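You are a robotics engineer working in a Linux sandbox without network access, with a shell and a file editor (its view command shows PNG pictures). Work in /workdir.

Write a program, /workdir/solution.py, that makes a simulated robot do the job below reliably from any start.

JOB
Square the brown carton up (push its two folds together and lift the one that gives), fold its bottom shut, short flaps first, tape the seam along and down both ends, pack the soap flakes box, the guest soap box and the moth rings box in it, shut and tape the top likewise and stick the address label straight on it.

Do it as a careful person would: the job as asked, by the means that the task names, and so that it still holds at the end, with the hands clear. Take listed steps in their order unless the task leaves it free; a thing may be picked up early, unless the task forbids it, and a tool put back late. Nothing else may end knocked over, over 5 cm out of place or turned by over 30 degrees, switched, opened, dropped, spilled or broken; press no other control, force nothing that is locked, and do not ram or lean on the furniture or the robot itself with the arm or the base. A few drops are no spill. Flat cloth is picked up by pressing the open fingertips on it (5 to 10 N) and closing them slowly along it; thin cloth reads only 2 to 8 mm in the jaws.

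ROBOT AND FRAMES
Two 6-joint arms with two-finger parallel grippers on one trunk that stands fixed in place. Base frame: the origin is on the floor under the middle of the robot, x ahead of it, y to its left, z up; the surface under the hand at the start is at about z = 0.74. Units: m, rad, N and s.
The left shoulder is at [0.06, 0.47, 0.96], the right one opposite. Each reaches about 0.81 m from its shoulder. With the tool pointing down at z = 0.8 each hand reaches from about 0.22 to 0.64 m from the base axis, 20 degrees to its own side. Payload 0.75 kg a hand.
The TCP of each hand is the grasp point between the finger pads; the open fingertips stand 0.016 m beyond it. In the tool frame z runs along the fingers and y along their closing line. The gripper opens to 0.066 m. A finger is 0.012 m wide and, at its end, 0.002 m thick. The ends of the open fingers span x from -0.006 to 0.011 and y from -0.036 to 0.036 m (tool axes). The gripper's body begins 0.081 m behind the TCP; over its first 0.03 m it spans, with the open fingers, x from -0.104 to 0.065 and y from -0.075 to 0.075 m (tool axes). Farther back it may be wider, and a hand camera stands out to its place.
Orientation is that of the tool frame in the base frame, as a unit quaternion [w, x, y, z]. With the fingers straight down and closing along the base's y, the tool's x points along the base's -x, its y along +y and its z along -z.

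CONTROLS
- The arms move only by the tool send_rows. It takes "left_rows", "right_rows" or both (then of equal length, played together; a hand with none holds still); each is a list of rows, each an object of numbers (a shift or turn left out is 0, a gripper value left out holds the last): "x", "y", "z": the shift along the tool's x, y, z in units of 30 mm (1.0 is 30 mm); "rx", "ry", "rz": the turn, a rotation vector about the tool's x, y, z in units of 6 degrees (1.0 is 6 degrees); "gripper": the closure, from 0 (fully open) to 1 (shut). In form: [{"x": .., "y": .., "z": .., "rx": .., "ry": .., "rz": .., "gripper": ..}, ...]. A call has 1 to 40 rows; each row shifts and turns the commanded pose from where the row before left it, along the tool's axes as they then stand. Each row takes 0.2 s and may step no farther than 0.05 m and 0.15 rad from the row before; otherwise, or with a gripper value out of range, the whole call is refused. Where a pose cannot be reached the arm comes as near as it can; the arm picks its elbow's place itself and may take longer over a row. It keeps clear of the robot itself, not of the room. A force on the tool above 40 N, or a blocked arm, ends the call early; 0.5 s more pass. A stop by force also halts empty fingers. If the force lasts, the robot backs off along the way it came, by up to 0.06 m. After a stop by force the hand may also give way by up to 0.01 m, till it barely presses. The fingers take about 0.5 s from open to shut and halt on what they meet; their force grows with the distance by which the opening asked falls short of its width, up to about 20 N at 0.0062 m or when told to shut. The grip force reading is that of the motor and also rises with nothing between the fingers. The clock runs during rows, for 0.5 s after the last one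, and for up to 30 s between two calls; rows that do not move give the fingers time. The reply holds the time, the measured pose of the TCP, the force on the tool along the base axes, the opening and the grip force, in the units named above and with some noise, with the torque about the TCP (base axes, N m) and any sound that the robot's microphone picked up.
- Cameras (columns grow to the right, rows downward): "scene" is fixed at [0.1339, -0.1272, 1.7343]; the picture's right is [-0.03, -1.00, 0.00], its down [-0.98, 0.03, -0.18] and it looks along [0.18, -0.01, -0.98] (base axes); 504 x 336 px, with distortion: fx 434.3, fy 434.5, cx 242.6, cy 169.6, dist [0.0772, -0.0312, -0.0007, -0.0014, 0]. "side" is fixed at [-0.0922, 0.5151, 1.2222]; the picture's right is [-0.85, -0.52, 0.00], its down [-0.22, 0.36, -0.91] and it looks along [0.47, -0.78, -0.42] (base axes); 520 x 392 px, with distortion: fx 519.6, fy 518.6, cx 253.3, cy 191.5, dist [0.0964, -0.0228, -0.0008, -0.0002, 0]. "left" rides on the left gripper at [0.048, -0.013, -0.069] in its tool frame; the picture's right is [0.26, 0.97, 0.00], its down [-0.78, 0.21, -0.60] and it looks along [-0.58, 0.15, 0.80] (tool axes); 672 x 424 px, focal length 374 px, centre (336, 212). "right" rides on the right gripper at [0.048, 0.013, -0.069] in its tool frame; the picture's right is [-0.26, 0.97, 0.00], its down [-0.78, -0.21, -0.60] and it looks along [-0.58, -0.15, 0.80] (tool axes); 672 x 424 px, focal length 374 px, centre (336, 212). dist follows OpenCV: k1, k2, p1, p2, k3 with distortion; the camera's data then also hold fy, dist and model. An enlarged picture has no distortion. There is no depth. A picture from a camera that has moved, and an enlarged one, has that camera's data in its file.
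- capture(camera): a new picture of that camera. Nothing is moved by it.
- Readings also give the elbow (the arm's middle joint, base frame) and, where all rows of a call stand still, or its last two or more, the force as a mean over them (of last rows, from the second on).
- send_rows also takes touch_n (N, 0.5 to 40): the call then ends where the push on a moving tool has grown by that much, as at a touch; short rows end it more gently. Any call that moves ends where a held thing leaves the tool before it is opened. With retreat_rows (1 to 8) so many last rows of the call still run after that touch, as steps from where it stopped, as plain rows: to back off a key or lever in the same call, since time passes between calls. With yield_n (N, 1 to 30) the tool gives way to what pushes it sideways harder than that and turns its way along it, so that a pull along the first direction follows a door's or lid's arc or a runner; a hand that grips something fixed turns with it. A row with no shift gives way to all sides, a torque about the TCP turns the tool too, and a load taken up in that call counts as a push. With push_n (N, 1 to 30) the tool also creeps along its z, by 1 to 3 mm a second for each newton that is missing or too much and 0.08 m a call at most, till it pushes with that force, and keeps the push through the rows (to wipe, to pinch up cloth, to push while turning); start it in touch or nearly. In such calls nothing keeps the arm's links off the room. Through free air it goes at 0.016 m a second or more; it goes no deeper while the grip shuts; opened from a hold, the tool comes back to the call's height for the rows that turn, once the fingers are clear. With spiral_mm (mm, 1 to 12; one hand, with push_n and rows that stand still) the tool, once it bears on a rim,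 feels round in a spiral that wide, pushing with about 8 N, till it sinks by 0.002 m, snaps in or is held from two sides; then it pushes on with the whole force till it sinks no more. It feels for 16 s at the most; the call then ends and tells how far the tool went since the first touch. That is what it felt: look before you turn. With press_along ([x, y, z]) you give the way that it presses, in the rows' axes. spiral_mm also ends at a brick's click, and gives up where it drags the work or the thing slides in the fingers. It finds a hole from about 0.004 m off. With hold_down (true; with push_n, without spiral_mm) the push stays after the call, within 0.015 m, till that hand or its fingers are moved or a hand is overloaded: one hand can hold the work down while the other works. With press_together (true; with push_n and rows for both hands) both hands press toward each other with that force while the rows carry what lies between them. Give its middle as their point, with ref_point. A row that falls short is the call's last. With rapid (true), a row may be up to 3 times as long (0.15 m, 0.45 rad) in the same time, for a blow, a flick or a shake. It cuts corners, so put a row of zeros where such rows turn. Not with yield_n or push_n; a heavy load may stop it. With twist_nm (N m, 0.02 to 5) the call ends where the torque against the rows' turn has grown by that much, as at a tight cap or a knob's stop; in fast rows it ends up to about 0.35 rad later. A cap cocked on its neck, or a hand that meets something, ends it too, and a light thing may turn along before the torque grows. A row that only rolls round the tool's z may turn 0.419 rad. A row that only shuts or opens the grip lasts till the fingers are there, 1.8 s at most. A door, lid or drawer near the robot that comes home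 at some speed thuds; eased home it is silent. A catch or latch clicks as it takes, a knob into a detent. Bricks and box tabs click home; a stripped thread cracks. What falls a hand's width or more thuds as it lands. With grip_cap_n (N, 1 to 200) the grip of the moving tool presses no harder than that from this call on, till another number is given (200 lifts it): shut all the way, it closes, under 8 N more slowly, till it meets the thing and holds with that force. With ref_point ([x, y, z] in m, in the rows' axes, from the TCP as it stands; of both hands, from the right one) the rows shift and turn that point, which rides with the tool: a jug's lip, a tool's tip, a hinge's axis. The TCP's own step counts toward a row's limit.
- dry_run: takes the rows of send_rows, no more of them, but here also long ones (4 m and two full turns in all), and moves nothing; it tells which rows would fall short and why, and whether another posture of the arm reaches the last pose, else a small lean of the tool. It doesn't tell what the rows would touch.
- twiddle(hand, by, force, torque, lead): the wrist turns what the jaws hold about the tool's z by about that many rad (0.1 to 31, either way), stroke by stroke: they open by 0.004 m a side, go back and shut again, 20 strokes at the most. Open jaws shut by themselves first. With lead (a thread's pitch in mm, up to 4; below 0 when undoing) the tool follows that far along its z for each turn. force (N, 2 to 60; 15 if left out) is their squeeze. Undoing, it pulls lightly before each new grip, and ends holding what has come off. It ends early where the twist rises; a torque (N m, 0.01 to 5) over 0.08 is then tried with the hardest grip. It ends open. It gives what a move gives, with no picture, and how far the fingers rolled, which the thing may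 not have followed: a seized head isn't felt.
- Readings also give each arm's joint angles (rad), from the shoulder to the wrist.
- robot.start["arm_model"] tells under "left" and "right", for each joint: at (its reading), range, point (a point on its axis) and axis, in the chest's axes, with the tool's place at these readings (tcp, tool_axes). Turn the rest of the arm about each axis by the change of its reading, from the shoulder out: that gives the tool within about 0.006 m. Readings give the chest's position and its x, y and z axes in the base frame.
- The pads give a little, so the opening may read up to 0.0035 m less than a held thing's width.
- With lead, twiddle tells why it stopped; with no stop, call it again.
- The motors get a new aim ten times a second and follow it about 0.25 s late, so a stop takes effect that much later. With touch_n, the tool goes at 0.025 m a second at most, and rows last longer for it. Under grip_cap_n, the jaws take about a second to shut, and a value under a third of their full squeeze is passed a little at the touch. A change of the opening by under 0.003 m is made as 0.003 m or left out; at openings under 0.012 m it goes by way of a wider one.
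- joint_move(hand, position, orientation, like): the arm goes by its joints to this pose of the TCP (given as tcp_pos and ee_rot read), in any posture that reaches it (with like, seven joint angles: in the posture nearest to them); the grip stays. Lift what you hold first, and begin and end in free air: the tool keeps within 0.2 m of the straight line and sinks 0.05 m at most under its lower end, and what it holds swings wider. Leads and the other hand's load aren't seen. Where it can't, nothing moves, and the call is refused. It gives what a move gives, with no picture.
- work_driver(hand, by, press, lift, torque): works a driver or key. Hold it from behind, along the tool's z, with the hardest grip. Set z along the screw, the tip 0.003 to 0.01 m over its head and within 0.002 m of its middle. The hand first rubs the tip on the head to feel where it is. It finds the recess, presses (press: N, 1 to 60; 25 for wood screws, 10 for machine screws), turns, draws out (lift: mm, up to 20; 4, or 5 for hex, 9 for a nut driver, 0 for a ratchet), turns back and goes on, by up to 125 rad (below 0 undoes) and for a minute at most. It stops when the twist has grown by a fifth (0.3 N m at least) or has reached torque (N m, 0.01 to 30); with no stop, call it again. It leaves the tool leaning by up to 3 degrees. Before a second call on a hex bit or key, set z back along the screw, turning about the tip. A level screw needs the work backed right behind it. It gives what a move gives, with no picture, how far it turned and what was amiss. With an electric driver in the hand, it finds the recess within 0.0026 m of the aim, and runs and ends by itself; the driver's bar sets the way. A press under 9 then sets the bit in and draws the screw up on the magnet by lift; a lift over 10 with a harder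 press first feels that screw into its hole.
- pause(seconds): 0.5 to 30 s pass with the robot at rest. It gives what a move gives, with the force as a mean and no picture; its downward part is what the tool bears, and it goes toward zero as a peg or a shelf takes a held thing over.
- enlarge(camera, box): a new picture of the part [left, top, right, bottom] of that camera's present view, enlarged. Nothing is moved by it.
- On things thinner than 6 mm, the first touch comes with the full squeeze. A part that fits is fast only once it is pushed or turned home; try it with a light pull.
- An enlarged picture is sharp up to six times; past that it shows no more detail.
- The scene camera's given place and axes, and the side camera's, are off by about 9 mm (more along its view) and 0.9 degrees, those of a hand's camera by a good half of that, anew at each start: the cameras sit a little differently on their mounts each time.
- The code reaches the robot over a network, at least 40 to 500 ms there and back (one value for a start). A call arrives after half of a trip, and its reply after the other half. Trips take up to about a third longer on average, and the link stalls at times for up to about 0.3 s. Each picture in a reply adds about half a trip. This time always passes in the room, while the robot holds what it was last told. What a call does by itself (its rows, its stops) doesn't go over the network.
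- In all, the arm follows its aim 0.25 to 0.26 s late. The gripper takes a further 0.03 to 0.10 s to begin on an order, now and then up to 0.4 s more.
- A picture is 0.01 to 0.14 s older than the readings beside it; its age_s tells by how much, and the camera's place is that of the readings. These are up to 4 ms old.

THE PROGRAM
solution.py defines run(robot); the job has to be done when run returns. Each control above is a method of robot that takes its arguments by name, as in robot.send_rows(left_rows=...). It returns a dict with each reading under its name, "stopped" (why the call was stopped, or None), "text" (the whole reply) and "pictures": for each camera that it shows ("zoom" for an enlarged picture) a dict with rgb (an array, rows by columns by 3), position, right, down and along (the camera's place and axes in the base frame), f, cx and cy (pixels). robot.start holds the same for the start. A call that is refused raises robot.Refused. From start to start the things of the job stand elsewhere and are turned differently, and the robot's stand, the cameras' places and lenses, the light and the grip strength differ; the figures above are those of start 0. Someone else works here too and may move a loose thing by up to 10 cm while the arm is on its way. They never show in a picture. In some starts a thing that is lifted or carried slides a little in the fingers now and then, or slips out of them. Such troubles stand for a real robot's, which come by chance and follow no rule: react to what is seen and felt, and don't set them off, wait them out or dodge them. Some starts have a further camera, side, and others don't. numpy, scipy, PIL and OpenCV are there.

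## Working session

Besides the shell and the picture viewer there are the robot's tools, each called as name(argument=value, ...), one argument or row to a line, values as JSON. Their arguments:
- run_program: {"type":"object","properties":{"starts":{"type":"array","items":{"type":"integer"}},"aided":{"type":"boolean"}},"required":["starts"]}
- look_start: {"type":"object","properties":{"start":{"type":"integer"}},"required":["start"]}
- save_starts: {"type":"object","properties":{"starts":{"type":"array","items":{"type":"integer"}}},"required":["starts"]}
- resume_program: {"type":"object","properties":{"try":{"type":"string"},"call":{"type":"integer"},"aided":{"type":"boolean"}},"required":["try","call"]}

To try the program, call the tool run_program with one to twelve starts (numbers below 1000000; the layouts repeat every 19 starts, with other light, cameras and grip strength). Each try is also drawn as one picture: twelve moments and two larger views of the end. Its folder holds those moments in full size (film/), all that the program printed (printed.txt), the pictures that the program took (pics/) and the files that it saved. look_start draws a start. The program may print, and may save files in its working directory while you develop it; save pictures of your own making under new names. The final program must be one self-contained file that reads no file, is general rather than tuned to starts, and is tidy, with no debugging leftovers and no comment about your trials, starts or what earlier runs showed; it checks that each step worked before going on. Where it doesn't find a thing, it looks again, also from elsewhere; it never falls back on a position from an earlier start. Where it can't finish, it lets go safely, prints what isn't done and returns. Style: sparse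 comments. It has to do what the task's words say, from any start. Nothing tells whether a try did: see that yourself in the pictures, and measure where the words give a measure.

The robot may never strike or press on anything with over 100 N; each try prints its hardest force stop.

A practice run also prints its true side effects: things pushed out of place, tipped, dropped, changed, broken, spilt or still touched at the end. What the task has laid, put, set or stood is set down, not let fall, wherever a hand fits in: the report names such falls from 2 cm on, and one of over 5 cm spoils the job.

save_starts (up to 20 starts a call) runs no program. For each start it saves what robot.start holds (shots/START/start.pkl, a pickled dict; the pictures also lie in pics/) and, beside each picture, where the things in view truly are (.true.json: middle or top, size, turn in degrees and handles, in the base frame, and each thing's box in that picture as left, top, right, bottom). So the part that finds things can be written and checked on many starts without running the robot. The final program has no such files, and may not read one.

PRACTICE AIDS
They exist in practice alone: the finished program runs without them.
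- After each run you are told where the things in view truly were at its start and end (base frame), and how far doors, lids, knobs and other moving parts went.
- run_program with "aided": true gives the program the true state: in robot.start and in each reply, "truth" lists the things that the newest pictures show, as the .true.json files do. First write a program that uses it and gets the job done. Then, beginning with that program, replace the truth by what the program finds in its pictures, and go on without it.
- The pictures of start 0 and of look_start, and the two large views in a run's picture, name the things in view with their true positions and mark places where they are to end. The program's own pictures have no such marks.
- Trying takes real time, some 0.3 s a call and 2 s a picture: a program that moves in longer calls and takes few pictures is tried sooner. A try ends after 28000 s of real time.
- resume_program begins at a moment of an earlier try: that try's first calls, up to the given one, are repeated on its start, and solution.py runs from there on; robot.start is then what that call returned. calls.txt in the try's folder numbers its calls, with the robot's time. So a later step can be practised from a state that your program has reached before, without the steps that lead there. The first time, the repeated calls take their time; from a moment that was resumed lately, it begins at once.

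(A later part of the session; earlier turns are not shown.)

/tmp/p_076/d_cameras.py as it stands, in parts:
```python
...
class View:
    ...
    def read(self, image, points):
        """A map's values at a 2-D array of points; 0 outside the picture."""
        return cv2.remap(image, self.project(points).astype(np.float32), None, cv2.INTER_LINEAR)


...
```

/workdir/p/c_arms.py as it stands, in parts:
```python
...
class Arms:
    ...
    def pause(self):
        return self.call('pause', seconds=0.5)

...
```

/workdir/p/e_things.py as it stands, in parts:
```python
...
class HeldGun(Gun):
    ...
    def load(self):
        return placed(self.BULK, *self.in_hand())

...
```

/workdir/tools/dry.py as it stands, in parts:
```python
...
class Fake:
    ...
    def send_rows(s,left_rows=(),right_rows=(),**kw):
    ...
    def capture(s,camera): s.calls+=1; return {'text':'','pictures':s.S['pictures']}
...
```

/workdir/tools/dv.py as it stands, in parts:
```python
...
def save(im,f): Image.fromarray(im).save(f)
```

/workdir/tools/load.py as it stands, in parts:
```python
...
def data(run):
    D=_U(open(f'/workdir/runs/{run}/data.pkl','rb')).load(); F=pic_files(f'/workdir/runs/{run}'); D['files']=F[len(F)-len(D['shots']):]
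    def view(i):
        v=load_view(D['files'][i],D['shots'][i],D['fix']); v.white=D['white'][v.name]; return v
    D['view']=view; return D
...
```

```bash
cd /workdir && grep "GUN\|READY\|tape_right\|tape_left\|NOTE\|LOOK.*tape gun\|take_gun" runs/112_start85/log.txt | cut -c1-170 | tail -52; grep "GUN\|tape_right\.\|tape_left\.\|READY t" runs/101_start85/log.txt | cut -c1-150 | head -8
```

```text
354 READY watch right {'side': 0, 'steep': 48, 'flip': 1} 15
366 READY watch left {'side': 0, 'steep': 48, 'flip': -1} 15
367 READY watch right {'side': 0, 'steep': 48, 'flip': 1} 15
382 READY watch left {'side': 0, 'steep': 48, 'flip': 1} 15
393 READY watch left {'side': 0, 'steep': 48, 'flip': -1} 15
394 READY watch right {'side': 0, 'steep': 48, 'flip': 1} 15
399 READY park_box left {'tilt': 0, 'side': -45, 'end': 0} 14
421 READY park_box left {'tilt': 0, 'side': 45, 'end': 0} 15
442 READY drag right {'lean': 25, 'sign': 1} 15
453    to take_gun send_ R[0, -1, 3] w65.7
453 READY take_gun right {} 15
456 LOOK#10 tape gun 385,-627,19.1 -> 386,-631,20.9 share 0.82 sr | T [0.467, -0.578, 0.769] 22.0 t0
457    take_gun.near send_ R[2, 0, 2] w65.7
460 LOOK#11 tape gun 386,-631,20.9 -> 387,-632,20.9 share 0.78 sr | T [0.467, -0.578, 0.769] 22.0 t0
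461    take_gun.around send_ R[0, 0, 4] w65.7
462    take_gun.around send_ R[-3, 1, 4] w21.9
463    take_gun.lift send_ R[-5, 1, -4] w21.9
464    take_gun.hang send_ R[9, -4, -1] w21.6
465 READY show_gun right {} 15
469 GUN#12 1.1,0.0,17.2 swing -6.5 share 0.56 | T (array([-2.,  2., 15.]), -7.5)
472 READY hold_end left {'sign': 1} 15
481    to tape_right send_ R[6, 0, 0] w21.6
481 READY tape_right right {} 13
482    tape_right.near send_ R[6, 0, 0] w21.6
483    tape_right.press send_ R[1, -1, 8] w22.8 heard: rip
484    tape_right.top send_ R[1, 0, 3] w22.8 heard: rip, rip, rip, rip
485    tape_right.edge send_ R[-1, 2, -2] w22.8
486    tape_right.edge send_ R[3, -5, -8] w22.8
487    tape_right.edge send_ R[3, -6, -7] w22.8
488    tape_right.edge send_ R[4, -7, -7] w22.8
489    tape_right.edge send_ R[2, -11, -7] w22.8 heard: rip
490    tape_right.edge send_ R[4, -16, -7] w22.8
491    tape_right.edge send_ R[0, -11, 0] w23.1 heard: rip
492    tape_right.away send_ R[1, 0, -8] w22.8 heard: snap
497 READY show_gun right {} 15
502 GUN#16 0.8,0.0,22.0 swing -6.6 share 0.48 | T (array([-1.,  2., 18.]), -6.5)
504 READY hold_edge left {'sign': 1} 8
510    to tape_left send_ R[6, 0, 2] w21.9
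510 READY tape_left right {'lean': 9} 3
511    tape_left.near send_ R[-8, -12, -12] w21.9
512    tape_left.press send_ R[-7, -6, -13] w23.1 heard: rip
513    tape_left.wall send_ R[9, 18, 5] w23.1 heard: rip
514    tape_left.edge send_ R[9, 10, 7] w21.6
515    tape_left.land send_ R[4, 6, 14] w21.6 heard: rip
516    tape_left.top send_ R[6, 4, 7] w22.5 heard: rip, rip, rip
517    tape_left.away send_ R[-5, 3, -11] w21.6 heard: snap
523 READY show_gun right {} 15
528 GUN#19 0.5,0.0,25.3 swing -5.7 share 0.51 | T (array([-0.,  2., 21.]), -6.7)
529 READY lay_gun right {'tilt': 20} 15
537 LOOK#20 tape gun 387,-632,20.9 -> 386,-635,20.7 share 0.80 sr | T [0.467, -0.582, 0.769] 21.0 t0
538 READY watch left {'side': 0, 'steep': 48, 'flip': 1} 15
539 READY watch right {'side': 0, 'steep': 48, 'flip': 1} 15
362 READY take_gun right {} 15
378 GUN#33 0.9,0.0,18.3 swing -7.1 share 0.57 | T (array([-3.,  2., 17.]), -8.4)
389 READY tape_right right {} 15
390    tape_right.near send_ R[8, 0, -1] w21.6
391    tape_right.press send_ R[0, -2, 5] w22.5 heard: rip
392    tape_right.top send_ R[-1, 2, 2] w22.8 heard: rip, rip, rip, rip
393    tape_right.edge send_ R[-2, 3, -2] w22.8
394    tape_right.edge send_ R[5, -5, -8] w22.8
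```

View /workdir/runs/112_start85/film.png

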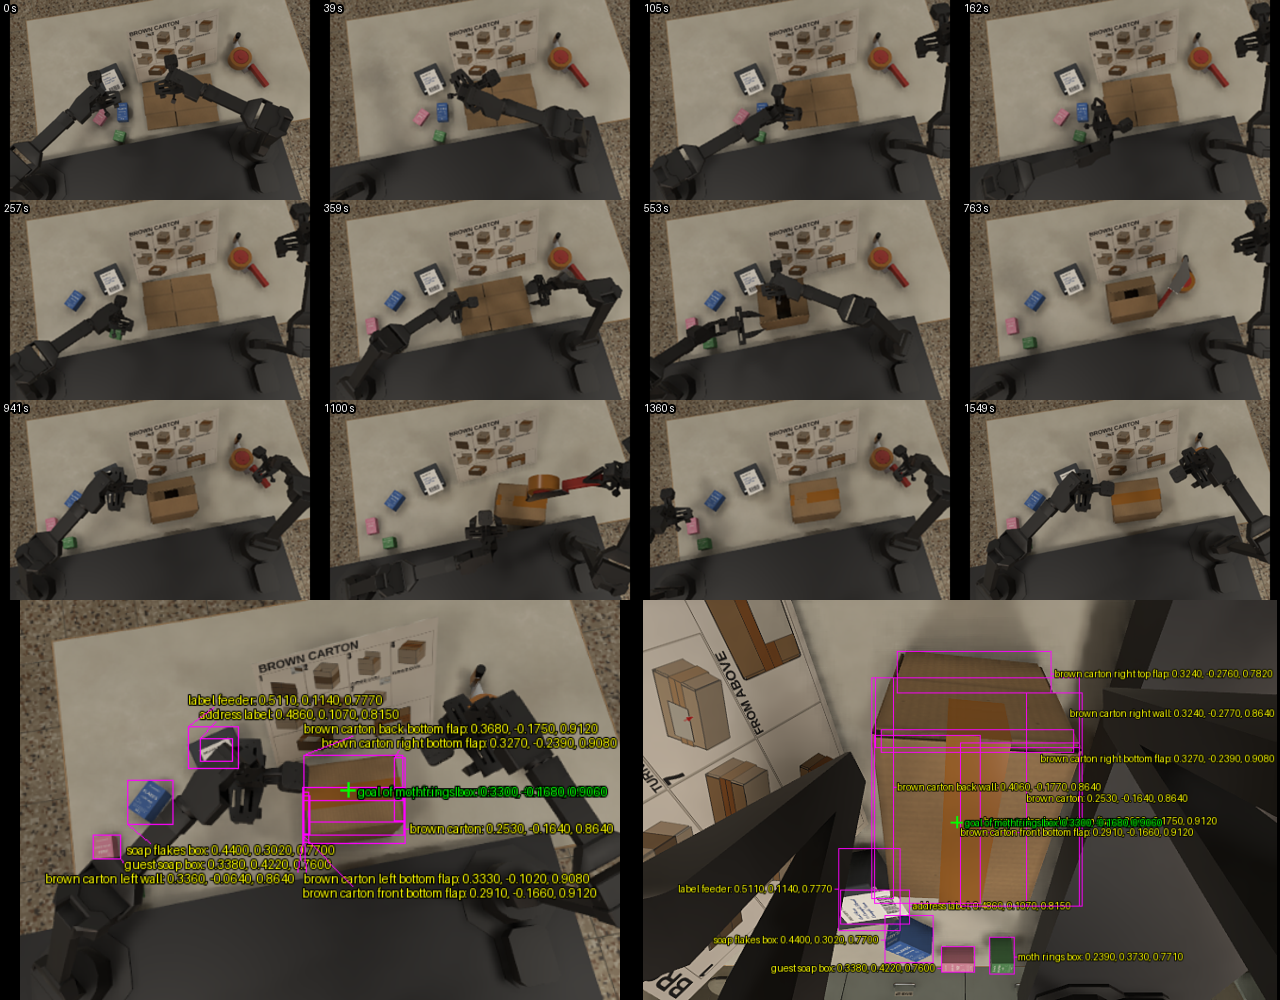

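```bash
cd /workdir && cat > solution.py <<'E'
import numpy as np
def run(robot):
    r = robot.pause(seconds=0.5)
    for h in ('left', 'right'): print(h, np.round(r[h + '_tcp_pos'], 4), r[h + '_ee_rot'], r[h + '_wrist_force'], r[h + '_width'])
    for c in ('left', 'right', 'scene'): r = robot.capture(camera=c)
    print([(t['name'], t['centre'], t.get('yaw'), t.get('tilt'), t.get('handles')) for t in r['truth'] if 'gun' in t['name'] or 'right wall' in t['name']])
E
cat > /tmp/y1.py <<'E'
exec(open('/workdir/tools/load.py').read())
D=data('112_start85')
for n,tag,k,r,heard in D['trace']:
    if n in (483,484,490,491): print(n,tag,np.round(r['right_tcp_pos'],4),r['right_ee_rot'],r['right_wrist_force'])
print([ (l[0],l[3].x,l[3].y,l[3].z,l[3].yaw, l[5].get('brown carton right wall',{}).get('centre')) for l in D['looks'] if l[3].name=='carton' and 470<l[0]<483])
E
OMP_NUM_THREADS=1 python /tmp/y1.py; sed -n '/^class Gun/,/^class Label/p' p/e_things.py | head -75; grep -n "def variants" -A12 p/e_things.py | sed -n 1,45p
```

```text
483 tape_right.press [ 0.328 -0.293  1.127] [0.076, 0.034, 0.932, 0.351] [1.3, -0.8, 7.9]
484 tape_right.top [ 0.321 -0.472  1.077] [0.091, 0.038, 0.884, 0.458] [1.0, 0.2, 3.4]
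490 tape_right.edge [ 0.318 -0.524  0.972] [0.098, 0.052, 0.751, 0.651] [3.9, -15.7, -6.8]
491 tape_right.edge [ 0.317 -0.524  0.94 ] [0.099, 0.054, 0.752, 0.649] [0.4, -11.2, 0.5]
[(475, np.float64(0.32937354481342185), np.float64(-0.16585012223757037), np.float64(0.7438564223704816), np.float64(-93.15767592102442), [0.326, -0.272, 0.864]), (480, np.float64(0.3299884106593795), np.float64(-0.1698933687988227), np.float64(0.7438564223704816), np.float64(-93.06811286577673), [0.326, -0.272, 0.864])]
class Gun(Thing):
    """Its origin is the middle of the handle; x points ahead, and the roller lies toward -y unless it is flipped over."""
    name, colours, flipped = 'tape gun', [RED] + [ORANGE] * 6 + [RED] * 4, False
    HANDLE, ROLL, ROLLER = solid(0 * Z, (0.0643, 0.0096, 0.0143)), vec(0.1238, 0.0275, 0), vec(0.229, -0.035, 0)
    SHAPE = joined([HANDLE, disc(ROLL, 0.052, 0.024, 6), disc(ROLL, 0.0355, 0.025, 4)])
    BULK = joined([HANDLE, disc(ROLL, 0.052, 0.029, 4), solid(vec(0.187, -0.021, 0), (0.057, 0.014, 0.029), rot(Z, -18))])
    PLATE_AND_STRIP = joined([block((0.045, -0.026, -0.029), (0.17, 0.043, -0.026)),
                              solid(vec(0.19, -0.002, -0.028), (0.05, 0.025, 0.002), rot(Z, -30)),
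                              solid(vec(0.195, 0.015, 0), (0.045, 0.002, 0.025), rot(Z, -55))])

    @property
    def height(self):
        return 0.021 if self.flipped else 0.029

    def lie(self):
        return rot(Y, -3.5) @ rot(X, 180) if self.flipped else np.eye(3)

    def shape(self):
        return placed(self.SHAPE, 0 * Z, self.lie())

    def bulk(self):
        return placed(self.BULK, self.at(), self.axes @ self.lie())

    def roll_top(self):
        return self.at(*self.lie() @ self.ROLL) + 0.026 * Z

    def screen(self):
        return placed(self.PLATE_AND_STRIP, self.at(), self.axes @ self.lie()) if self.flipped else NOTHING

    def variants(self):
        return [self.but(yaw=yaw, flipped=flipped) for flipped in (False, True) for yaw in range(-150, 181, 30)]


class HeldGun(Gun):
    """The gun hanging from the right hand: x, y, z are in the tool's frame; it swings about y and gives about x."""
    z = swing = give = 0.0
    tool, doubts = (0 * Z, np.eye(3)), dict(x=0.002, z=0.005, swing=4, give=2)

    def in_hand(self):
        return vec(self.x, self.y, self.z), rot(Y, -self.swing) @ rot(X, -self.give) @ rot(Y, -90)

    def roller(self):
        origin, turn = self.in_hand()
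        return origin + turn @ self.ROLLER

    def load(self):
        return placed(self.BULK, *self.in_hand())

    def solids(self):
        return placed(placed(self.shape(), *self.in_hand()), *self.tool)


@functools.lru_cache(64)
def carton_shape(lying, wall, legs, *flaps):
    slant = vec(cos(wall), sin(wall), 0)
    first = vec(-LENGTH / 2, BOARD, 0) if lying else -LENGTH / 2 * X - WIDTH / 2 * slant
    folds = [first, first + LENGTH * X, first + LENGTH * X + WIDTH * slant, first + WIDTH * slant, first]
    upper = HEIGHT / 2 if lying else 0
    parts = []
    for side, flap, a, b in zip(SIDES, flaps, folds, folds[1:]):
        along, long = unit(b - a), side in ('near', 'far')
        out, half = cross(along, Z), norm(b - a) / 2
        middle = (a + b) / 2 + out * BOARD / 2 + (upper - HEIGHT / 2) * Z
        parts.append(solid(middle, (half + BOARD * long, BOARD / 2, HEIGHT / 2), np.column_stack([along, out, Z])))
        for up, angle in ((Z, flap), (-Z, legs)):
            way = up * cos(angle) - out * sin(angle)
            hinge = middle + up * (HEIGHT / 2 - (0 if long else 0.0035))
            parts.append(solid(hinge + way * FLAP / 2, (half - 0.001, BOARD / 2, FLAP / 2),
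                               np.column_stack([along, cross(way, along), way])))
    return placed(joined(parts), 0 * Z, rot(X, 90 * lying))


class Carton(Thing):
    """x points to the right. Lying, the origin is on the table under the lowest wall; standing, amid the upper opening.

65:    def variants(self):
66-        """How the thing may lie when it has to be looked for anew."""
67-        return [self]
68-
69-    def towards(self, other, share):
70-        return self.but(**{key: getattr(self, key) + share * (getattr(other, key) - getattr(self, key))
71-                           for key in ('x', 'y', 'yaw')})
72-
73-
74-class Box(Thing):
75-    """Its x runs across the faces by which it is gripped."""
76-
77-    def shape(self):
--
80:    def variants(self):
81-        sizes = dict.fromkeys((*sorted(np.delete(self.size, up)), self.size[up]) for up in (2, 1, 0))
82-        return [self.but(size=size, yaw=self.yaw + turn, height=0.0) for size in sizes for turn in (0, 90)]
83-
84-
85-class Label(Thing):
86-    name, colours, height = 'address label', [WHITE], 0.075
87-
88-    def shape(self):
89-        return solid(0 * Z, (0.0382, 0.0575, 0.0002))
90-
91-
92-class Feeder(Label):
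--
136:    def variants(self):
137-        return [self.but(yaw=yaw, flipped=flipped) for flipped in (False, True) for yaw in range(-150, 181, 30)]
138-
139-
140-class HeldGun(Gun):
141-    """The gun hanging from the right hand: x, y, z are in the tool's frame; it swings about y and gives about x."""
142-    z = swing = give = 0.0
143-    tool, doubts = (0 * Z, np.eye(3)), dict(x=0.002, z=0.005, swing=4, give=2)
144-
145-    def in_hand(self):
146-        return vec(self.x, self.y, self.z), rot(Y, -self.swing) @ rot(X, -self.give) @ rot(Y, -90)
147-
148-    def roller(self):
--
198:    def variants(self):
199-        if self.legs or not self.lying:
200-            return [self]
```

resume_program(
  try="100_start85",
  call=618,
  aided=true,
)

```text
start 85: the program ran to its end; ended at 1313 s after 4 calls; force stops 0; side effects: parcel gun is still touched; picture: runs/113_start85/film.png
truly, at the start (base frame, m): brown carton middle [0.349, -0.131, 0.742], turned -93.0 degrees; soap flakes box middle [0.337, 0.082, 0.77], turned -97.0 degrees; brown carton inside top [0.307, -0.128, 0.818], turned -93.0 degrees; guest soap box middle [0.336, 0.19, 0.76], turned -134.0 degrees; moth rings box middle [0.225, 0.115, 0.771], turned -115.0 degrees; address label middle [0.486, 0.107, 0.815], turned -75.0 degrees; brown carton left wall middle [0.351, -0.101, 0.748], turned to 2.0 degrees (shut 90.0, open 0.0); brown carton left bottom flap middle [0.268, -0.096, 0.748], turned to 0.0 degrees (shut 90.0, open 0.0); label feeder middle [0.511, 0.114, 0.777], turned -75.0 degrees; brown carton front bottom flap middle [0.263, -0.126, 0.742], turned to 0.0 degrees (shut 90.0, open 0.0); brown carton left top flap middle [0.433, -0.106, 0.748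], turned to 0.0 degrees (shut 90.0, open 0.0); brown carton back wall middle [0.34, -0.28, 0.751], turned to 178.0 degrees (shut 90.0, open 0.0); brown carton front top flap middle [0.435, -0.136, 0.742], turned to 0.0 degrees (shut 90.0, open 0.0); brown carton back bottom flap middle [0.254, -0.275, 0.751], turned to 0.0 degrees (shut 90.0, open 0.0); brown carton back top flap middle [0.426, -0.286, 0.751], turned to 0.0 degrees (shut 90.0, open 0.0); carton leaflet middle [0.592, -0.22, 0.873], turned -85.0 degrees
truly, at the end (base frame, m): brown carton middle [0.262, -0.132, 0.864], turned -89.0 degrees; soap flakes box middle [0.44, 0.302, 0.77], turned -134.0 degrees; brown carton inside top [0.338, -0.13, 0.906], turned -89.0 degrees; guest soap box middle [0.338, 0.425, 0.76], turned -88.0 degrees; moth rings box middle [0.24, 0.349, 0.771], turned -89.0 degrees; address label middle [0.486, 0.107, 0.815], turned -75.0 degrees; brown carton left bottom flap middle [0.336, -0.064, 0.908], turned to 89.7 degrees (shut 90.0, open 0.0); brown carton front bottom flap middle [0.3, -0.131, 0.912], turned to 89.9 degrees (shut 90.0, open 0.0); brown carton back bottom flap middle [0.377, -0.134, 0.912], turned to 89.9 degrees (shut 90.0, open 0.0); brown carton left wall middle [0.337, -0.026, 0.864], turned to 88.1 degrees (shut 90.0, open 0.0); brown carton back wall middle [0.415, -0.134, 0.864], turned to 91.9 degrees (shut 90.0, open 0.0); red tape gun middle [0.333, -0.38, 0.966], turned 90.0 degrees; brown carton right bottom flap middle [0.341, -0.201, 0.908], turned to 89.7 degrees (shut 90.0, open 0.0); brown carton left top flap middle [0.337, -0.026, 0.782], turned to -0.0 degrees (shut 90.0, open 0.0); brown carton right wall middle [0.341, -0.239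, 0.864], turned to 88.1 degrees (shut 90.0, open 0.0); brown carton back top flap middle [0.414, -0.134, 0.778], turned to 1.4 degrees (shut 90.0, open 0.0)
truly, parts that move: brown carton left wall turns from 90 (shut) to 0 (open) degrees: 2 at the start, 2 to 88.1 on the way, 88.1 at the end; brown carton left bottom flap turns from 90 (shut) to 0 (open) degrees: 0 at the start, 0 to 89.7 on the way, 89.7 at the end; brown carton front bottom flap turns from 90 (shut) to 0 (open) degrees: 0 at the start, 0 to 89.9 on the way, 89.9 at the end; brown carton left top flap turns from 90 (shut) to 0 (open) degrees: 0 at the start, 0 to 0 on the way, -0 at the end; brown carton back wall turns from 90 (shut) to 0 (open) degrees: 178 at the start, 91.9 to 178 on the way, 91.9 at the end; brown carton front top flap turns from 90 (shut) to 0 (open) degrees: 0 at the start, 0 to 0 on the way, -0 at the end; brown carton back bottom flap turns from 90 (shut) to 0 (open) degrees: 0 at the start, 0 to 89.9 on the way, 89.9 at the end; brown carton back top flap turns from 90 (shut) to 0 (open) degrees: 0 at the start, 0 to 1.5 on the way, 1.4 at the end
left [ 0.3407 -0.0641  0.9319] [0.26, 0.677, 0.638, -0.257] [0.2, 0.7, 0.9] 0.066
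right [ 0.3354 -0.4895  0.9705] [0.081, 0.041, 0.745, 0.66] [3.5, -5.7, -9.0] 0.0228
[('red tape gun', [0.333, -0.38, 0.966], 90.0, 91, [[0.332, -0.475, 0.97]]), ('brown carton right wall', [0.341, -0.24, 0.864], None, None, None)]
```

```bash
cd /workdir && python - <<'E'
from PIL import Image
import glob
f=sorted(glob.glob('/workdir/runs/113_start85/pics/*.png'))
ims=[Image.open([x for x in f if k in x][-1]) for k in('left','right','scene')]
im=Image.new('RGB',(1344,424+500));im.paste(ims[0],(0,0));im.paste(ims[1],(672,0));s=ims[2].crop((230,90,470,240)).resize((800,500),Image.LANCZOS);im.paste(s,(0,424));im.save('/workdir/view/a.png')
E
awk '$1>=583 && $1<=660' runs/100_start85/calls.txt | awk '{printf "%s:%.1f%s ", $1,$2,substr($4,1,1)}'; grep -n "WALL_PRESSES =" p/*.py; sed -n '/^def rolling/,/^$/p' p/g_strokes.py
```

```text
583:1225.7c 584:1228.6s 585:1230.1s 586:1236.1s 587:1242.2s 588:1247.8s 589:1250.9s 590:1252.3p 591:1253.7p 592:1254.2e 593:1254.8c 594:1258.5s 595:1263.2s 596:1264.6p 597:1265.1e 598:1265.7c 599:1267.9s 600:1271.2s 601:1272.7p 602:1273.1e 603:1273.7c 604:1276.7s 605:1279.9s 606:1282.6s 607:1289.3s 608:1294.2s 609:1296.0s 610:1297.5s 611:1299.0s 612:1300.6s 613:1302.1s 614:1303.7s 615:1305.2s 616:1306.8s 617:1308.3s 618:1309.8s 619:1312.3s 620:1317.2s 621:1320.4s 622:1321.8p 623:1322.2e 624:1322.8c 625:1326.5s 626:1327.9p 627:1329.4p 628:1329.8e 629:1330.5c 630:1331.1c 631:1335.2s 632:1340.2s 633:1341.6p 634:1342.0e 635:1342.6c 636:1345.0s 637:1348.3s 638:1351.1s 639:1356.6s 640:1359.1s 641:1362.3s 642:1365.2s 643:1367.4s 644:1372.9s 645:1376.5s 646:1380.0s 647:1381.4p 648:1381.9e 649:1382.5c 650:1383.2c 651:1386.7s 652:1388.2p 653:1389.6p 654:1390.0e 655:1390.7c 656:1395.2s 657:1399.7s 658:1401.6s 659:1406.2s 660:1408.8s p/g_strokes.py:346:WALL_PRESSES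 = sweep(-0.003, 0.024, 0.003)
def rolling(c, held, x, z, lean, facing, press, give=6.2, skew=0.0, aside=0.0):
    """The roller pressed on a place of the seam's line, on a face from 0 (left wall) by 90 (top) to 180 (right wall)."""
    def axes(angle):
        pull = rot(Z, skew) @ c.ex
        return np.column_stack([leaning(pull, angle), Z * sin(angle) - pull * cos(angle), cross(Z, pull)])
    roller = c.at(x, aside, z) + (Z * sin(facing) - c.ex * cos(facing)) * (0.0125 - press)
    origin, turn = held.but(give=0).in_hand()
    R = axes(lean - give) @ turn.T
    return roller - axes(lean) @ Gun.ROLLER - R @ origin + 0.006 * Z, R
```

View /workdir/view/a.png

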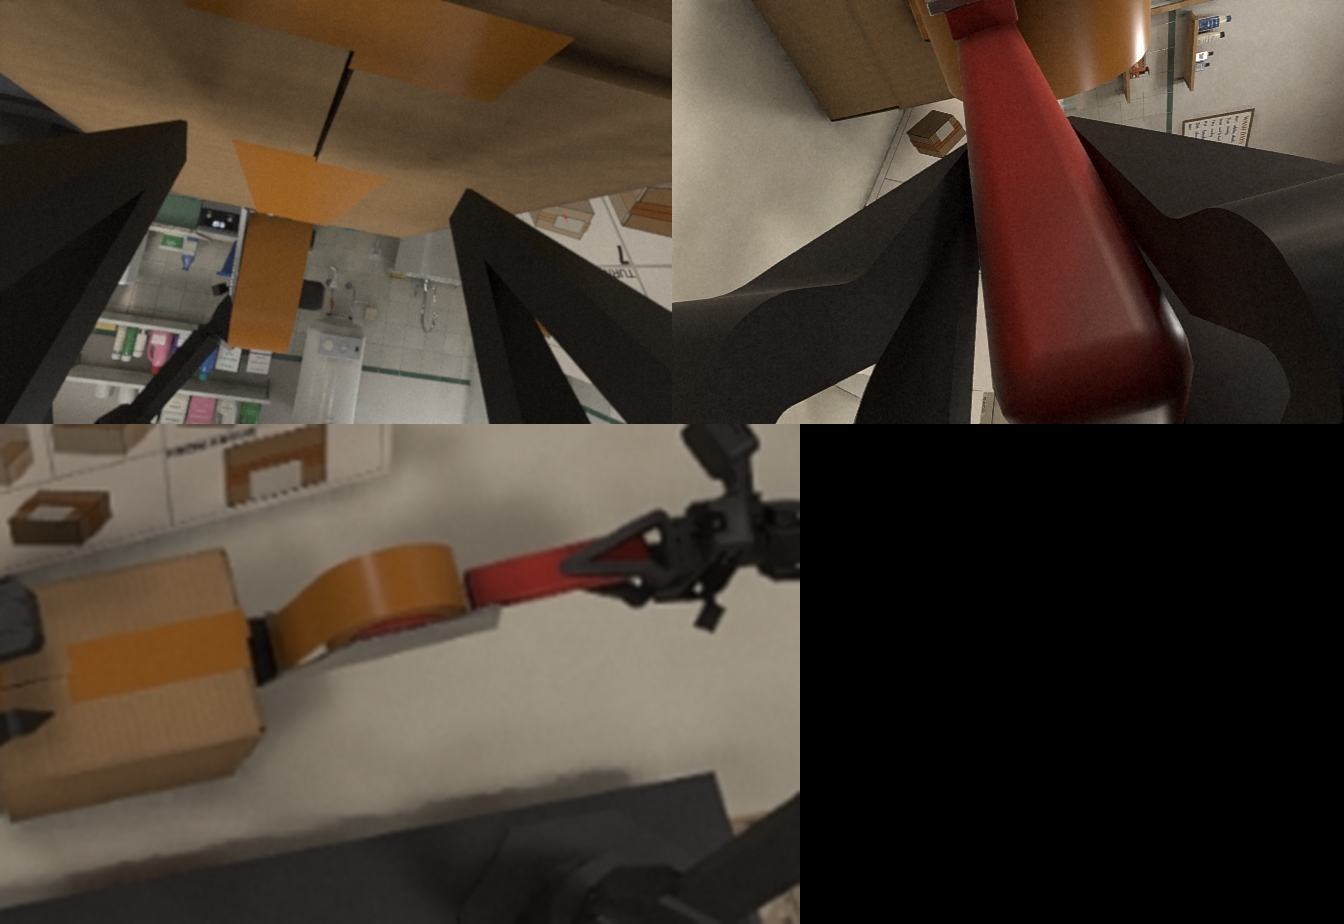

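```bash
cd /workdir && cat > solution.py <<'E'
import pickle
def run(robot):
    r = robot.pause(seconds=0.5)
    pickle.dump({k: v for k, v in r.items() if k != 'pictures'}, open('reading.pkl', 'wb'))
E
ls runs/100_start85/pics | grep png | awk -F_ '$1>=215 && $1<=250' | tr '\n' ' '; cat tools/load.py | cut -c1-220 | head -40; sed -n '/^def show_gun/,/^$/p' p/g_strokes.py; sed -n '/^def refine/,/^def /p' p/f_fitting.py
```

```text
223_zoom.png 224_left.png 225_right.png 237_zoom.png 238_left.png 239_right.png 245_zoom.png 246_left.png 247_right.png import pickle,glob,json,sys,time
from PIL import Image
exec(''.join(open(f).read() for f in sorted(glob.glob('/workdir/p/[a-j]_*.py'))))
np.set_printoptions(precision=3,suppress=True,linewidth=200)
def pic_files(d): return sorted((f for f in glob.glob(f'{d}/pics/*.png') if not f.split('/')[-1].startswith('000_')),key=lambda f:int(f.split('/')[-1].split('_')[0]))
def load_view(f,shot,fix):
    n,name,given,shape=shot[:4]
    p=json.load(open(f[:-3]+'json')); p['rgb']=np.array(Image.open(f).convert('RGB'))
    return View(name,p,given,fix[name],shape,None)
def load_survey(s):
    d=sorted(glob.glob(f'/workdir/runs/*_start{s}/survey.pkl'))[-1][:-11]; shots,fix,cloud,truth=pickle.load(open(d+'/survey.pkl','rb'))
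    V=[load_view(f,x,fix) for f,x in zip(pic_files(d),shots)]
    for n in fix:
        w=table_tint([v for v in V if v.name==n])
        for v in V:
            if v.name==n: v.white=w
    return V,fix,cloud,truth
def sheet(ims,cols,out='/workdir/view/a.png',scale=1):
    h=max(i.shape[0] for i in ims); w=max(i.shape[1] for i in ims); M=np.zeros((h*-(-len(ims)//cols),w*cols,3),np.uint8)
    for k,i in enumerate(ims):
        if i.ndim==2: i=np.dstack([i]*3)
        M[k//cols*h:k//cols*h+i.shape[0],k%cols*w:k%cols*w+i.shape[1]]=i
    Image.fromarray(cv2.resize(M,None,fx=scale,fy=scale,interpolation=cv2.INTER_AREA)).save(out)
def draw(view,*things,colour=(0,255,0)):
    im=view.rgb.copy()
    for t in things:
        e=Edges(t,view,0.006)
        for p,sil in zip(view.project(e.points),e.outer): cv2.circle(im,tuple(int(round(a)) for a in p),0,colour if sil else (255,255,0),-1)
    return im
def load_things(s):
    T,leaflet,edges,fix=pickle.load(open(f'/workdir/shots/{s}/things.pkl','rb'))
    return {n:globals()[c](**v) for n,(c,v) in T.items()},leaflet,edges,fix
def make_room(s):
    exec(open('/workdir/tools/dry.py').read(),D:={})
    things,leaflet,edges,fix=load_things(s); arms=Arms(D['Fake'](globals(),s)); room=Room(arms)
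    for h in HANDS: arms.offset[h]=fix[h][6:]
    room.near_edge,room.left_edge=edges; room.put('leaflet',leaflet)
    for n in('label feeder','tape gun'): room.put(n,things[n].bulk())
    return room,things
exec(''.join(open(f).read() for f in sorted(glob.glob('/workdir/p/[k-l]_*.py'))))
def show_gun(hand, c, held):
    return dict(start=[rolling(c, held, 0, 0.1, 45, 90, 0, 0)])

def refine(thing, views, spread, cover=NOTHING):
    """Fits the values named in spread to the pictures' edges; tells the share of the outline found, and a score of all edges."""
    keys, first = list(spread), vec(*(getattr(thing, key) for key in spread))
    overhead = 0.002 + 0.01 * max(thing.middle()[2] - 0.85, 0)
    doubt = vec(*spread.values(), *(0.001 if view.name in HANDS else overhead for view in views for _ in 'uv'))
    change = np.zeros(len(doubt))
    for reach, blurs in ((0.012, (0.005, 0.003)), (0.006, (0.002, 0.0012)), (0.004, (0.001, 0.0007))):
        offsets, rows, evidence, outer = np.linspace(-reach, reach, 25), [], [], []
        nudged = [thing.but(**{key: getattr(thing, key) + 0.01 * spread[key]}).solids() for key in keys]
        for i, view in enumerate(views):
            edges = Edges(thing, view, cover=cover)
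            if len(edges.points) > 3:
                J = np.zeros((len(edges.points), len(doubt)))
                J[:, :len(keys)] = np.transpose([((edges.on(solids) - edges.points) * edges.across).sum(1) / 0.01 for solids in nudged])
                own = slice(len(keys) + 2 * i, len(keys) + 2 * i + 2)
                J[:, own] = edges.across @ view.axes[:, :2] * doubt[own]
                edges.points = edges.points + edges.across * (J[:, own] @ change[own])[:, None]
                rows.append(J)
                evidence.append(edges.evidence(thing, view, offsets))
                outer.append(edges.outer)
        if not rows:
            return Fit(thing, 0.0, 0.0)
        J, evidence, outer, step = np.concatenate(rows), np.concatenate(evidence), np.concatenate(outer), 0 * change
        for blur in np.repeat(blurs, 5):
            likely = evidence * np.exp(-0.5 * ((offsets - (J @ step)[:, None]) / blur) ** 2)
            mass = likely.sum(1) + 1e-9
            weighted = J.T * (mass / (mass + 0.4)) / (3 * blur) ** 2
            step = np.linalg.solve(weighted @ J + np.eye(len(doubt)), weighted @ (likely @ offsets / mass) - change)
        change += step
        thing = thing.but(**dict(zip(keys, first + (change * doubt)[:len(keys)])))
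    found = (evidence * (np.abs(offsets - (J @ step)[:, None]) < 0.002)).max(1) > 0.25
    return Fit(thing, found[outer].sum() / (outer.sum() + 5), found.sum() - 0.5 * len(found))


def best_fit(guesses, views, cover=NOTHING):
```

resume_program(
  try="100_start85",
  call=591,
)

```text
start 85: the program ran to its end; ended at 1255 s after 1 calls; force stops 0; side effects: parcel gun is still touched; picture: runs/114_start85/film.png
truly, at the start (base frame, m): brown carton middle [0.349, -0.131, 0.742], turned -93.0 degrees; soap flakes box middle [0.337, 0.082, 0.77], turned -97.0 degrees; brown carton inside top [0.307, -0.128, 0.818], turned -93.0 degrees; guest soap box middle [0.336, 0.19, 0.76], turned -134.0 degrees; moth rings box middle [0.225, 0.115, 0.771], turned -115.0 degrees; address label middle [0.486, 0.107, 0.815], turned -75.0 degrees; brown carton left wall middle [0.351, -0.101, 0.748], turned to 2.0 degrees (shut 90.0, open 0.0); brown carton left bottom flap middle [0.268, -0.096, 0.748], turned to 0.0 degrees (shut 90.0, open 0.0); label feeder middle [0.511, 0.114, 0.777], turned -75.0 degrees; brown carton front bottom flap middle [0.263, -0.126, 0.742], turned to 0.0 degrees (shut 90.0, open 0.0); brown carton left top flap middle [0.433, -0.106, 0.748], turned to 0.0 degrees (shut 90.0, open 0.0); brown carton back wall middle [0.34, -0.28, 0.751], turned to 178.0 degrees (shut 90.0, open 0.0); brown carton front top flap middle [0.435, -0.136, 0.742], turned to 0.0 degrees (shut 90.0, open 0.0); brown carton back bottom flap middle [0.254, -0.275, 0.751], turned to 0.0 degrees (shut 90.0, open 0.0); brown carton back top flap middle [0.426, -0.286, 0.751], turned to 0.0 degrees (shut 90.0, open 0.0); carton leaflet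 middle [0.592, -0.22, 0.873], turned -85.0 degrees
truly, at the end (base frame, m): brown carton middle [0.26, -0.152, 0.864], turned -91.0 degrees; soap flakes box middle [0.44, 0.302, 0.77], turned -134.0 degrees; brown carton inside top [0.337, -0.153, 0.906], turned -91.0 degrees; guest soap box middle [0.338, 0.425, 0.76], turned -88.0 degrees; moth rings box middle [0.24, 0.349, 0.771], turned -89.0 degrees; address label middle [0.486, 0.107, 0.815], turned -75.0 degrees; red tape gun middle [0.326, -0.221, 1.161], turned 101.0 degrees; brown carton right bottom flap middle [0.337, -0.224, 0.908], turned to 89.7 degrees (shut 90.0, open 0.0); brown carton back bottom flap middle [0.375, -0.158, 0.912], turned to 89.9 degrees (shut 90.0, open 0.0); brown carton front bottom flap middle [0.298, -0.152, 0.912], turned to 89.9 degrees (shut 90.0, open 0.0); brown carton right wall middle [0.336, -0.262, 0.864], turned to 88.1 degrees (shut 90.0, open 0.0); brown carton left bottom flap middle [0.336, -0.086, 0.908], turned to 89.7 degrees (shut 90.0, open 0.0); brown carton back wall middle [0.414, -0.158, 0.864], turned to 91.9 degrees (shut 90.0, open 0.0); brown carton left wall middle [0.338, -0.048, 0.864], turned to 88.1 degrees (shut 90.0, open 0.0); brown carton right top flap middle [0.336, -0.261, 0.782], turned to 1.4 degrees (shut 90.0, open 0.0)
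truly, parts that move: brown carton left wall turns from 90 (shut) to 0 (open) degrees: 2 at the start, 2 to 88.1 on the way, 88.1 at the end; brown carton left bottom flap turns from 90 (shut) to 0 (open) degrees: 0 at the start, 0 to 89.7 on the way, 89.7 at the end; brown carton front bottom flap turns from 90 (shut) to 0 (open) degrees: 0 at the start, 0 to 89.9 on the way, 89.9 at the end; brown carton left top flap turns from 90 (shut) to 0 (open) degrees: 0 at the start, 0 to 0 on the way, -0 at the end; brown carton back wall turns from 90 (shut) to 0 (open) degrees: 178 at the start, 91.9 to 178 on the way, 91.9 at the end; brown carton front top flap turns from 90 (shut) to 0 (open) degrees: 0 at the start, 0 to 0 on the way, -0 at the end; brown carton back bottom flap turns from 90 (shut) to 0 (open) degrees: 0 at the start, 0 to 89.9 on the way, 89.9 at the end; brown carton back top flap turns from 90 (shut) to 0 (open) degrees: 0 at the start, 0 to 1.5 on the way, 1.5 at the end
```

```bash
cd /workdir && cat > /tmp/y1.py <<'E'
exec(open('/workdir/tools/load.py').read())
D=data('112_start85')
for n,tag,k,r,heard in D['trace']:
    if 472<=n<=491 and k!='pause': print(n,tag,np.round(r['left_tcp_pos'],4),r['left_ee_rot'],r['left_wrist_force'])
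print(D['fix']['left'])
E
OMP_NUM_THREADS=1 python /tmp/y1.py | sed -n '1,6p;$p'; sed -n '/^def hold_end/,/^def show_gun/p' p/g_strokes.py | head -40; sed -n '/^def pressing/,/^$/p' p/g_strokes.py; sed -n '/^def hold_edge/,/^$/p' p/g_strokes.py
```

```text
472 to hold_end [ 0.335 -0.052  1.032] [0.235, 0.692, 0.633, -0.253] [-6.0, 9.1, -2.3]
476 hold_end.near [ 0.336 -0.071  0.988] [0.237, 0.693, 0.633, -0.251] [1.2, -1.3, 2.9]
477 hold_end.press [ 0.335 -0.073  0.926] [0.246, 0.691, 0.628, -0.259] [-2.5, 5.1, 11.3]
481 to tape_right [ 0.335 -0.074  0.926] [0.247, 0.691, 0.628, -0.26] [-1.4, 5.5, 12.3]
482 tape_right.near [ 0.335 -0.074  0.926] [0.247, 0.691, 0.628, -0.26] [-1.3, 4.0, 11.3]
483 tape_right.press [ 0.335 -0.074  0.926] [0.247, 0.691, 0.628, -0.26] [-0.5, 3.4, 11.2]
[ 0.001  0.002  0.009 -0.001 -0.005 -0.001  0.01  -0.004 -0.009  0.004 -0.02   0.035]
def hold_end(hand, c, sign):
    """Holds both long flaps down at the left end."""
    pose = holding(c, -0.08, 0, 42, sign)
    clear = moved(pose(0.11), -0.02 * c.ex)
    return dict(start=[clear], near=[pose(0.065)], press=[pose(-0.012)], away=[pose(0.04), clear])


@stroke(sign=(1, -1))
def hold_edge(hand, c, sign):
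    """Holds the carton down by its near flap, clear of the seam."""
    pose = holding(c, -0.035, 80, 47, sign)
    return dict(start=[pose(0.08, -0.1)], near=[pose(0.025, -0.052)], press=[pose(-0.025, -0.052)],
                away=[pose(0.02, -0.052), pose(0.08, -0.1)])


@stroke(0.02, touches=('carton', 'tape gun'))
def tape_right(hand, c, held, press=0.012):
    """From the middle of the seam to the right end and down that wall."""
    pose = functools.partial(rolling, c, held)
    return dict(start=[pose(0.1, 0.1, 45, 90, 0, 0)], near=[pose(-0.02, 0.045, 45, 90, 0, 0), pose(-0.02, 0.015, 45, 90, 0, 0)],
                press=[pose(-0.02, 0.0015, 45, 90, press)],
                top=[pose(x, 0.0015, np.interp(x, [0.03, 0.108], [45, 60]), 90, press) for x in sweep(-0.02, 0.108, 0.01)],
                edge=[pose(0.122, 0.004, 65, 135, 0, 4), pose(0.118, -0.02, 80, 180, 0, -4.3)],
                land=[pose(0.108, -0.02, 80, 180, push, -4.3) for push in WALL_PRESSES],
                wall=[pose(0.108, -0.052, 80, 180, push, -4.3) for push in WALL_PRESSES[::-1]],
                away=[pose(0.16, -0.02, 60, 180, 0, 0), pose(0.2, 0.05, 35, 180, 0, 0)])


@stroke(0.02, touches=('carton', 'tape gun'), cost=0.17, lean=(6, 9, 11, 13, 16))
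def tape_left(hand, c, held, lean):
    """Up the left wall and along the seam, onto the first strip. The more the gun leans, the sooner its frame meets the edge."""
    pose = functools.partial(rolling, c, held)
    # Pressing on the wall bends the arm toward the robot, so the roller is aimed beyond the seam.
    wall = functools.partial(pose, skew=-5, aside=0.015)
    top = [pose(x, 0.0015, np.interp(x, [-0.098, 0], [21, 30]), 90, 0.012, aside=0.002 - 0.04 * x) for x in sweep(-0.098, 0, 0.01)]
    return dict(start=[pose(0.06, 0.06, 33, 90, 0, 0)],
                near=[pose(-0.135, 0.035, 26, 0, 0, 0), wall(-0.118, -0.04, lean + 1, 0, 0, 0)],
                press=[wall(-0.108, -0.04, lean, 0, 0.018)],
                wall=[wall(-0.108, z, np.interp(z, [-0.04, 0], [lean, lean + 5]), 0, 0.018, aside=0.017 + 0.05 * z)
                      for z in sweep(-0.04, 0, 0.005)],
def pressing(hand, c, x, z, lean, sign):
    return tip_at(c.at(x, 0, z + 0.0045 * sin(lean)), frame(leaning(SIDE[hand] * c.ex, lean), sign * c.ey))

def hold_edge(hand, c, sign):
    """Holds the carton down by its near flap, clear of the seam."""
    pose = holding(c, -0.035, 80, 47, sign)
    return dict(start=[pose(0.08, -0.1)], near=[pose(0.025, -0.052)], press=[pose(-0.025, -0.052)],
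                away=[pose(0.02, -0.052), pose(0.08, -0.1)])
```

```bash
cd /workdir && awk '$2>660 && $2<775' runs/100_start85/calls.txt | awk '{printf "%s:%.1f%s ", $1,$2,substr($4,1,1)}'; echo; awk '$2>775 && $4=="joint_move"' runs/100_start85/calls.txt | awk '{printf "%s:%.0f ", $1,$2}'; sed -n '/def travel/,/^$/p' p/c_arms.py
```

```text
311:661.4p 312:661.8e 313:662.4c 314:663.0c 315:666.1s 316:668.6s 317:670.2s 318:672.1s 319:676.3s 320:678.6s 321:680.8s 322:683.5s 323:684.9p 324:685.3e 325:686.0c 326:686.6c 327:693.7s 328:695.1p 329:695.5e 330:696.2c 331:699.0s 332:700.5p 333:700.9e 334:701.5c 335:704.3s 336:705.9s 337:711.9s 338:718.0s 339:721.9s 340:723.3p 341:724.7p 342:725.2e 343:725.8c 344:731.0s 345:738.5s 346:740.0p 347:740.4e 348:741.0c 349:743.2s 350:746.5s 351:747.9p 352:748.4e 353:749.0c 354:751.4s 355:752.5j 356:756.5s 357:761.2s 358:763.2s 359:764.6p 360:765.2e 361:766.9p 362:767.4e 363:769.0p 364:769.4e 365:770.0c 366:772.1s 
1054:2242     def travel(self, hand, goal):
        """Moves a hand through free air; the wrist's singularity is crossed by a joint move."""
        arms = self.arms
        arms.bias[hand] = np.zeros(6)
        if arms.unsure[hand]:
            arms.swing(hand, arms.joints(hand))
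        corners_, path = self.route(hand, goal), [arms.aim[hand]]
        for a, b in zip(corners_, corners_[1:]):
            n = max(norm((a - b) * LEVER) / 0.05, np.abs(a - b).max() / 0.13)
            path += list(eased(np.linspace(a, b, 2 + int(n)))[1:])
        path = np.array(path)
        singular = np.abs(path[:, 4] - arms.offset[hand][4]) < 0.15
        awkward = singular[1:] | singular[:-1]
        for by_joints, group in itertools.groupby(range(1, len(path)), key=lambda i: awkward[i - 1]):
            part = path[list(group)]
            stops = part[::-8][::-1]
            if not (all(arms.swing(hand, q) for q in stops) if by_joints else arms.follow({hand: part})):
                raise Trouble(f'the {hand} hand was stopped on its way')
        if np.abs(arms.joints(hand) - goal).max() > 0.1 and not arms.swing(hand, goal):
            raise Trouble(f'the {hand} hand did not arrive')
```

```bash
cd /workdir && cat > solution.py <<'E'
def run(robot):
    s = robot.start
    print(s['stopped'], '|', s['left_tcp_pos'], s['left_wrist_force'])
    r = robot.pause(seconds=1.0); print(r['left_tcp_pos'], r['left_wrist_force'])
    r = robot.send_rows(left_rows=[dict(z=-1.0), dict()]); r = robot.pause(seconds=1.0); print('30 mm back', r['left_tcp_pos'], r['left_wrist_force'])
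    r = robot.send_rows(left_rows=[dict(z=0.2)] * 5); r = robot.pause(seconds=1.0); print('30 mm on', r['left_tcp_pos'], r['left_wrist_force'])
E
```

```text
(no output)
```

resume_program(
  try="100_start85",
  call=354,
)

```text
start 85: the program ran to its end; ended at 761 s after 5 calls; force stops 0; side effects: parcel back bottom is still touched; parcel front bottom is still touched; picture: runs/115_start85/film.png
truly, at the start (base frame, m): brown carton middle [0.349, -0.131, 0.742], turned -93.0 degrees; soap flakes box middle [0.337, 0.082, 0.77], turned -97.0 degrees; brown carton inside top [0.307, -0.128, 0.818], turned -93.0 degrees; guest soap box middle [0.336, 0.19, 0.76], turned -134.0 degrees; moth rings box middle [0.225, 0.115, 0.771], turned -115.0 degrees; address label middle [0.486, 0.107, 0.815], turned -75.0 degrees; brown carton left wall middle [0.351, -0.101, 0.748], turned to 2.0 degrees (shut 90.0, open 0.0); brown carton left bottom flap middle [0.268, -0.096, 0.748], turned to 0.0 degrees (shut 90.0, open 0.0); label feeder middle [0.511, 0.114, 0.777], turned -75.0 degrees; brown carton front bottom flap middle [0.263, -0.126, 0.742], turned to 0.0 degrees (shut 90.0, open 0.0); brown carton left top flap middle [0.433, -0.106, 0.748], turned to 0.0 degrees (shut 90.0, open 0.0); brown carton back wall middle [0.34, -0.28, 0.751], turned to 178.0 degrees (shut 90.0, open 0.0); brown carton front top flap middle [0.435, -0.136, 0.742], turned to 0.0 degrees (shut 90.0, open 0.0); brown carton back bottom flap middle [0.254, -0.275, 0.751], turned to 0.0 degrees (shut 90.0, open 0.0); brown carton back top flap middle [0.426, -0.286, 0.751], turned to 0.0 degrees (shut 90.0, open 0.0); carton leaflet middle [0.592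, -0.22, 0.873], turned -85.0 degrees
truly, at the end (base frame, m): brown carton middle [0.258, -0.152, 0.864], turned -90.0 degrees; soap flakes box middle [0.44, 0.302, 0.77], turned -134.0 degrees; brown carton inside top [0.335, -0.152, 0.906], turned -90.0 degrees; guest soap box middle [0.338, 0.425, 0.76], turned -88.0 degrees; moth rings box middle [0.24, 0.349, 0.771], turned -89.0 degrees; address label middle [0.486, 0.107, 0.815], turned -75.0 degrees; brown carton left bottom flap middle [0.334, -0.086, 0.909], turned to 89.0 degrees (shut 90.0, open 0.0); brown carton left wall middle [0.335, -0.047, 0.864], turned to 88.4 degrees (shut 90.0, open 0.0); brown carton front bottom flap middle [0.294, -0.152, 0.924], turned to 71.4 degrees (shut 90.0, open 0.0); brown carton back bottom flap middle [0.376, -0.156, 0.927], turned to 66.5 degrees (shut 90.0, open 0.0); brown carton back wall middle [0.412, -0.157, 0.864], turned to 91.6 degrees (shut 90.0, open 0.0); brown carton right bottom flap middle [0.335, -0.223, 0.909], turned to 88.8 degrees (shut 90.0, open 0.0); brown carton left top flap middle [0.335, -0.047, 0.782], turned to -0.0 degrees (shut 90.0, open 0.0); brown carton back top flap middle [0.411, -0.157, 0.778], turned to 0.7 degrees (shut 90.0, open 0.0); brown carton front top flap middle [0.258, -0.152, 0.778], turned to -0.1 degrees (shut 90.0, open 0.0); label feeder middle [0.511, 0.114, 0.777], turned -75.0 degrees
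truly, parts that move: brown carton left wall turns from 90 (shut) to 0 (open) degrees: 2 at the start, 2 to 92.1 on the way, 88.4 at the end; brown carton left bottom flap turns from 90 (shut) to 0 (open) degrees: 0 at the start, 0 to 94.6 on the way, 89 at the end; brown carton front bottom flap turns from 90 (shut) to 0 (open) degrees: 0 at the start, -5.7 to 90.4 on the way, 71.4 at the end; brown carton left top flap turns from 90 (shut) to 0 (open) degrees: 0 at the start, 0 to 0 on the way, -0 at the end; brown carton back wall turns from 90 (shut) to 0 (open) degrees: 178 at the start, 87.9 to 178 on the way, 91.6 at the end; brown carton front top flap turns from 90 (shut) to 0 (open) degrees: 0 at the start, -1.6 to 2.5 on the way, -0.1 at the end; brown carton back bottom flap turns from 90 (shut) to 0 (open) degrees: 0 at the start, -5.3 to 89.5 on the way, 66.5 at the end; brown carton back top flap turns from 90 (shut) to 0 (open) degrees: 0 at the start, -3.1 to 2.8 on the way, 0.7 at the end
stopped in row 4 (right hand): the held thing left the tool; the commanded pose is now the measured one | [0.3368, -0.0651, 0.9287] [-1.8, 4.2, 3.8]
[0.3373, -0.0655, 0.9298] [-1.4, 3.6, 4.6]
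30 mm back [0.3373, -0.0469, 0.9443] [4.9, -7.4, 0.8]
30 mm on [0.339, -0.0652, 0.9428] [-2.6, 5.8, 4.8]
```

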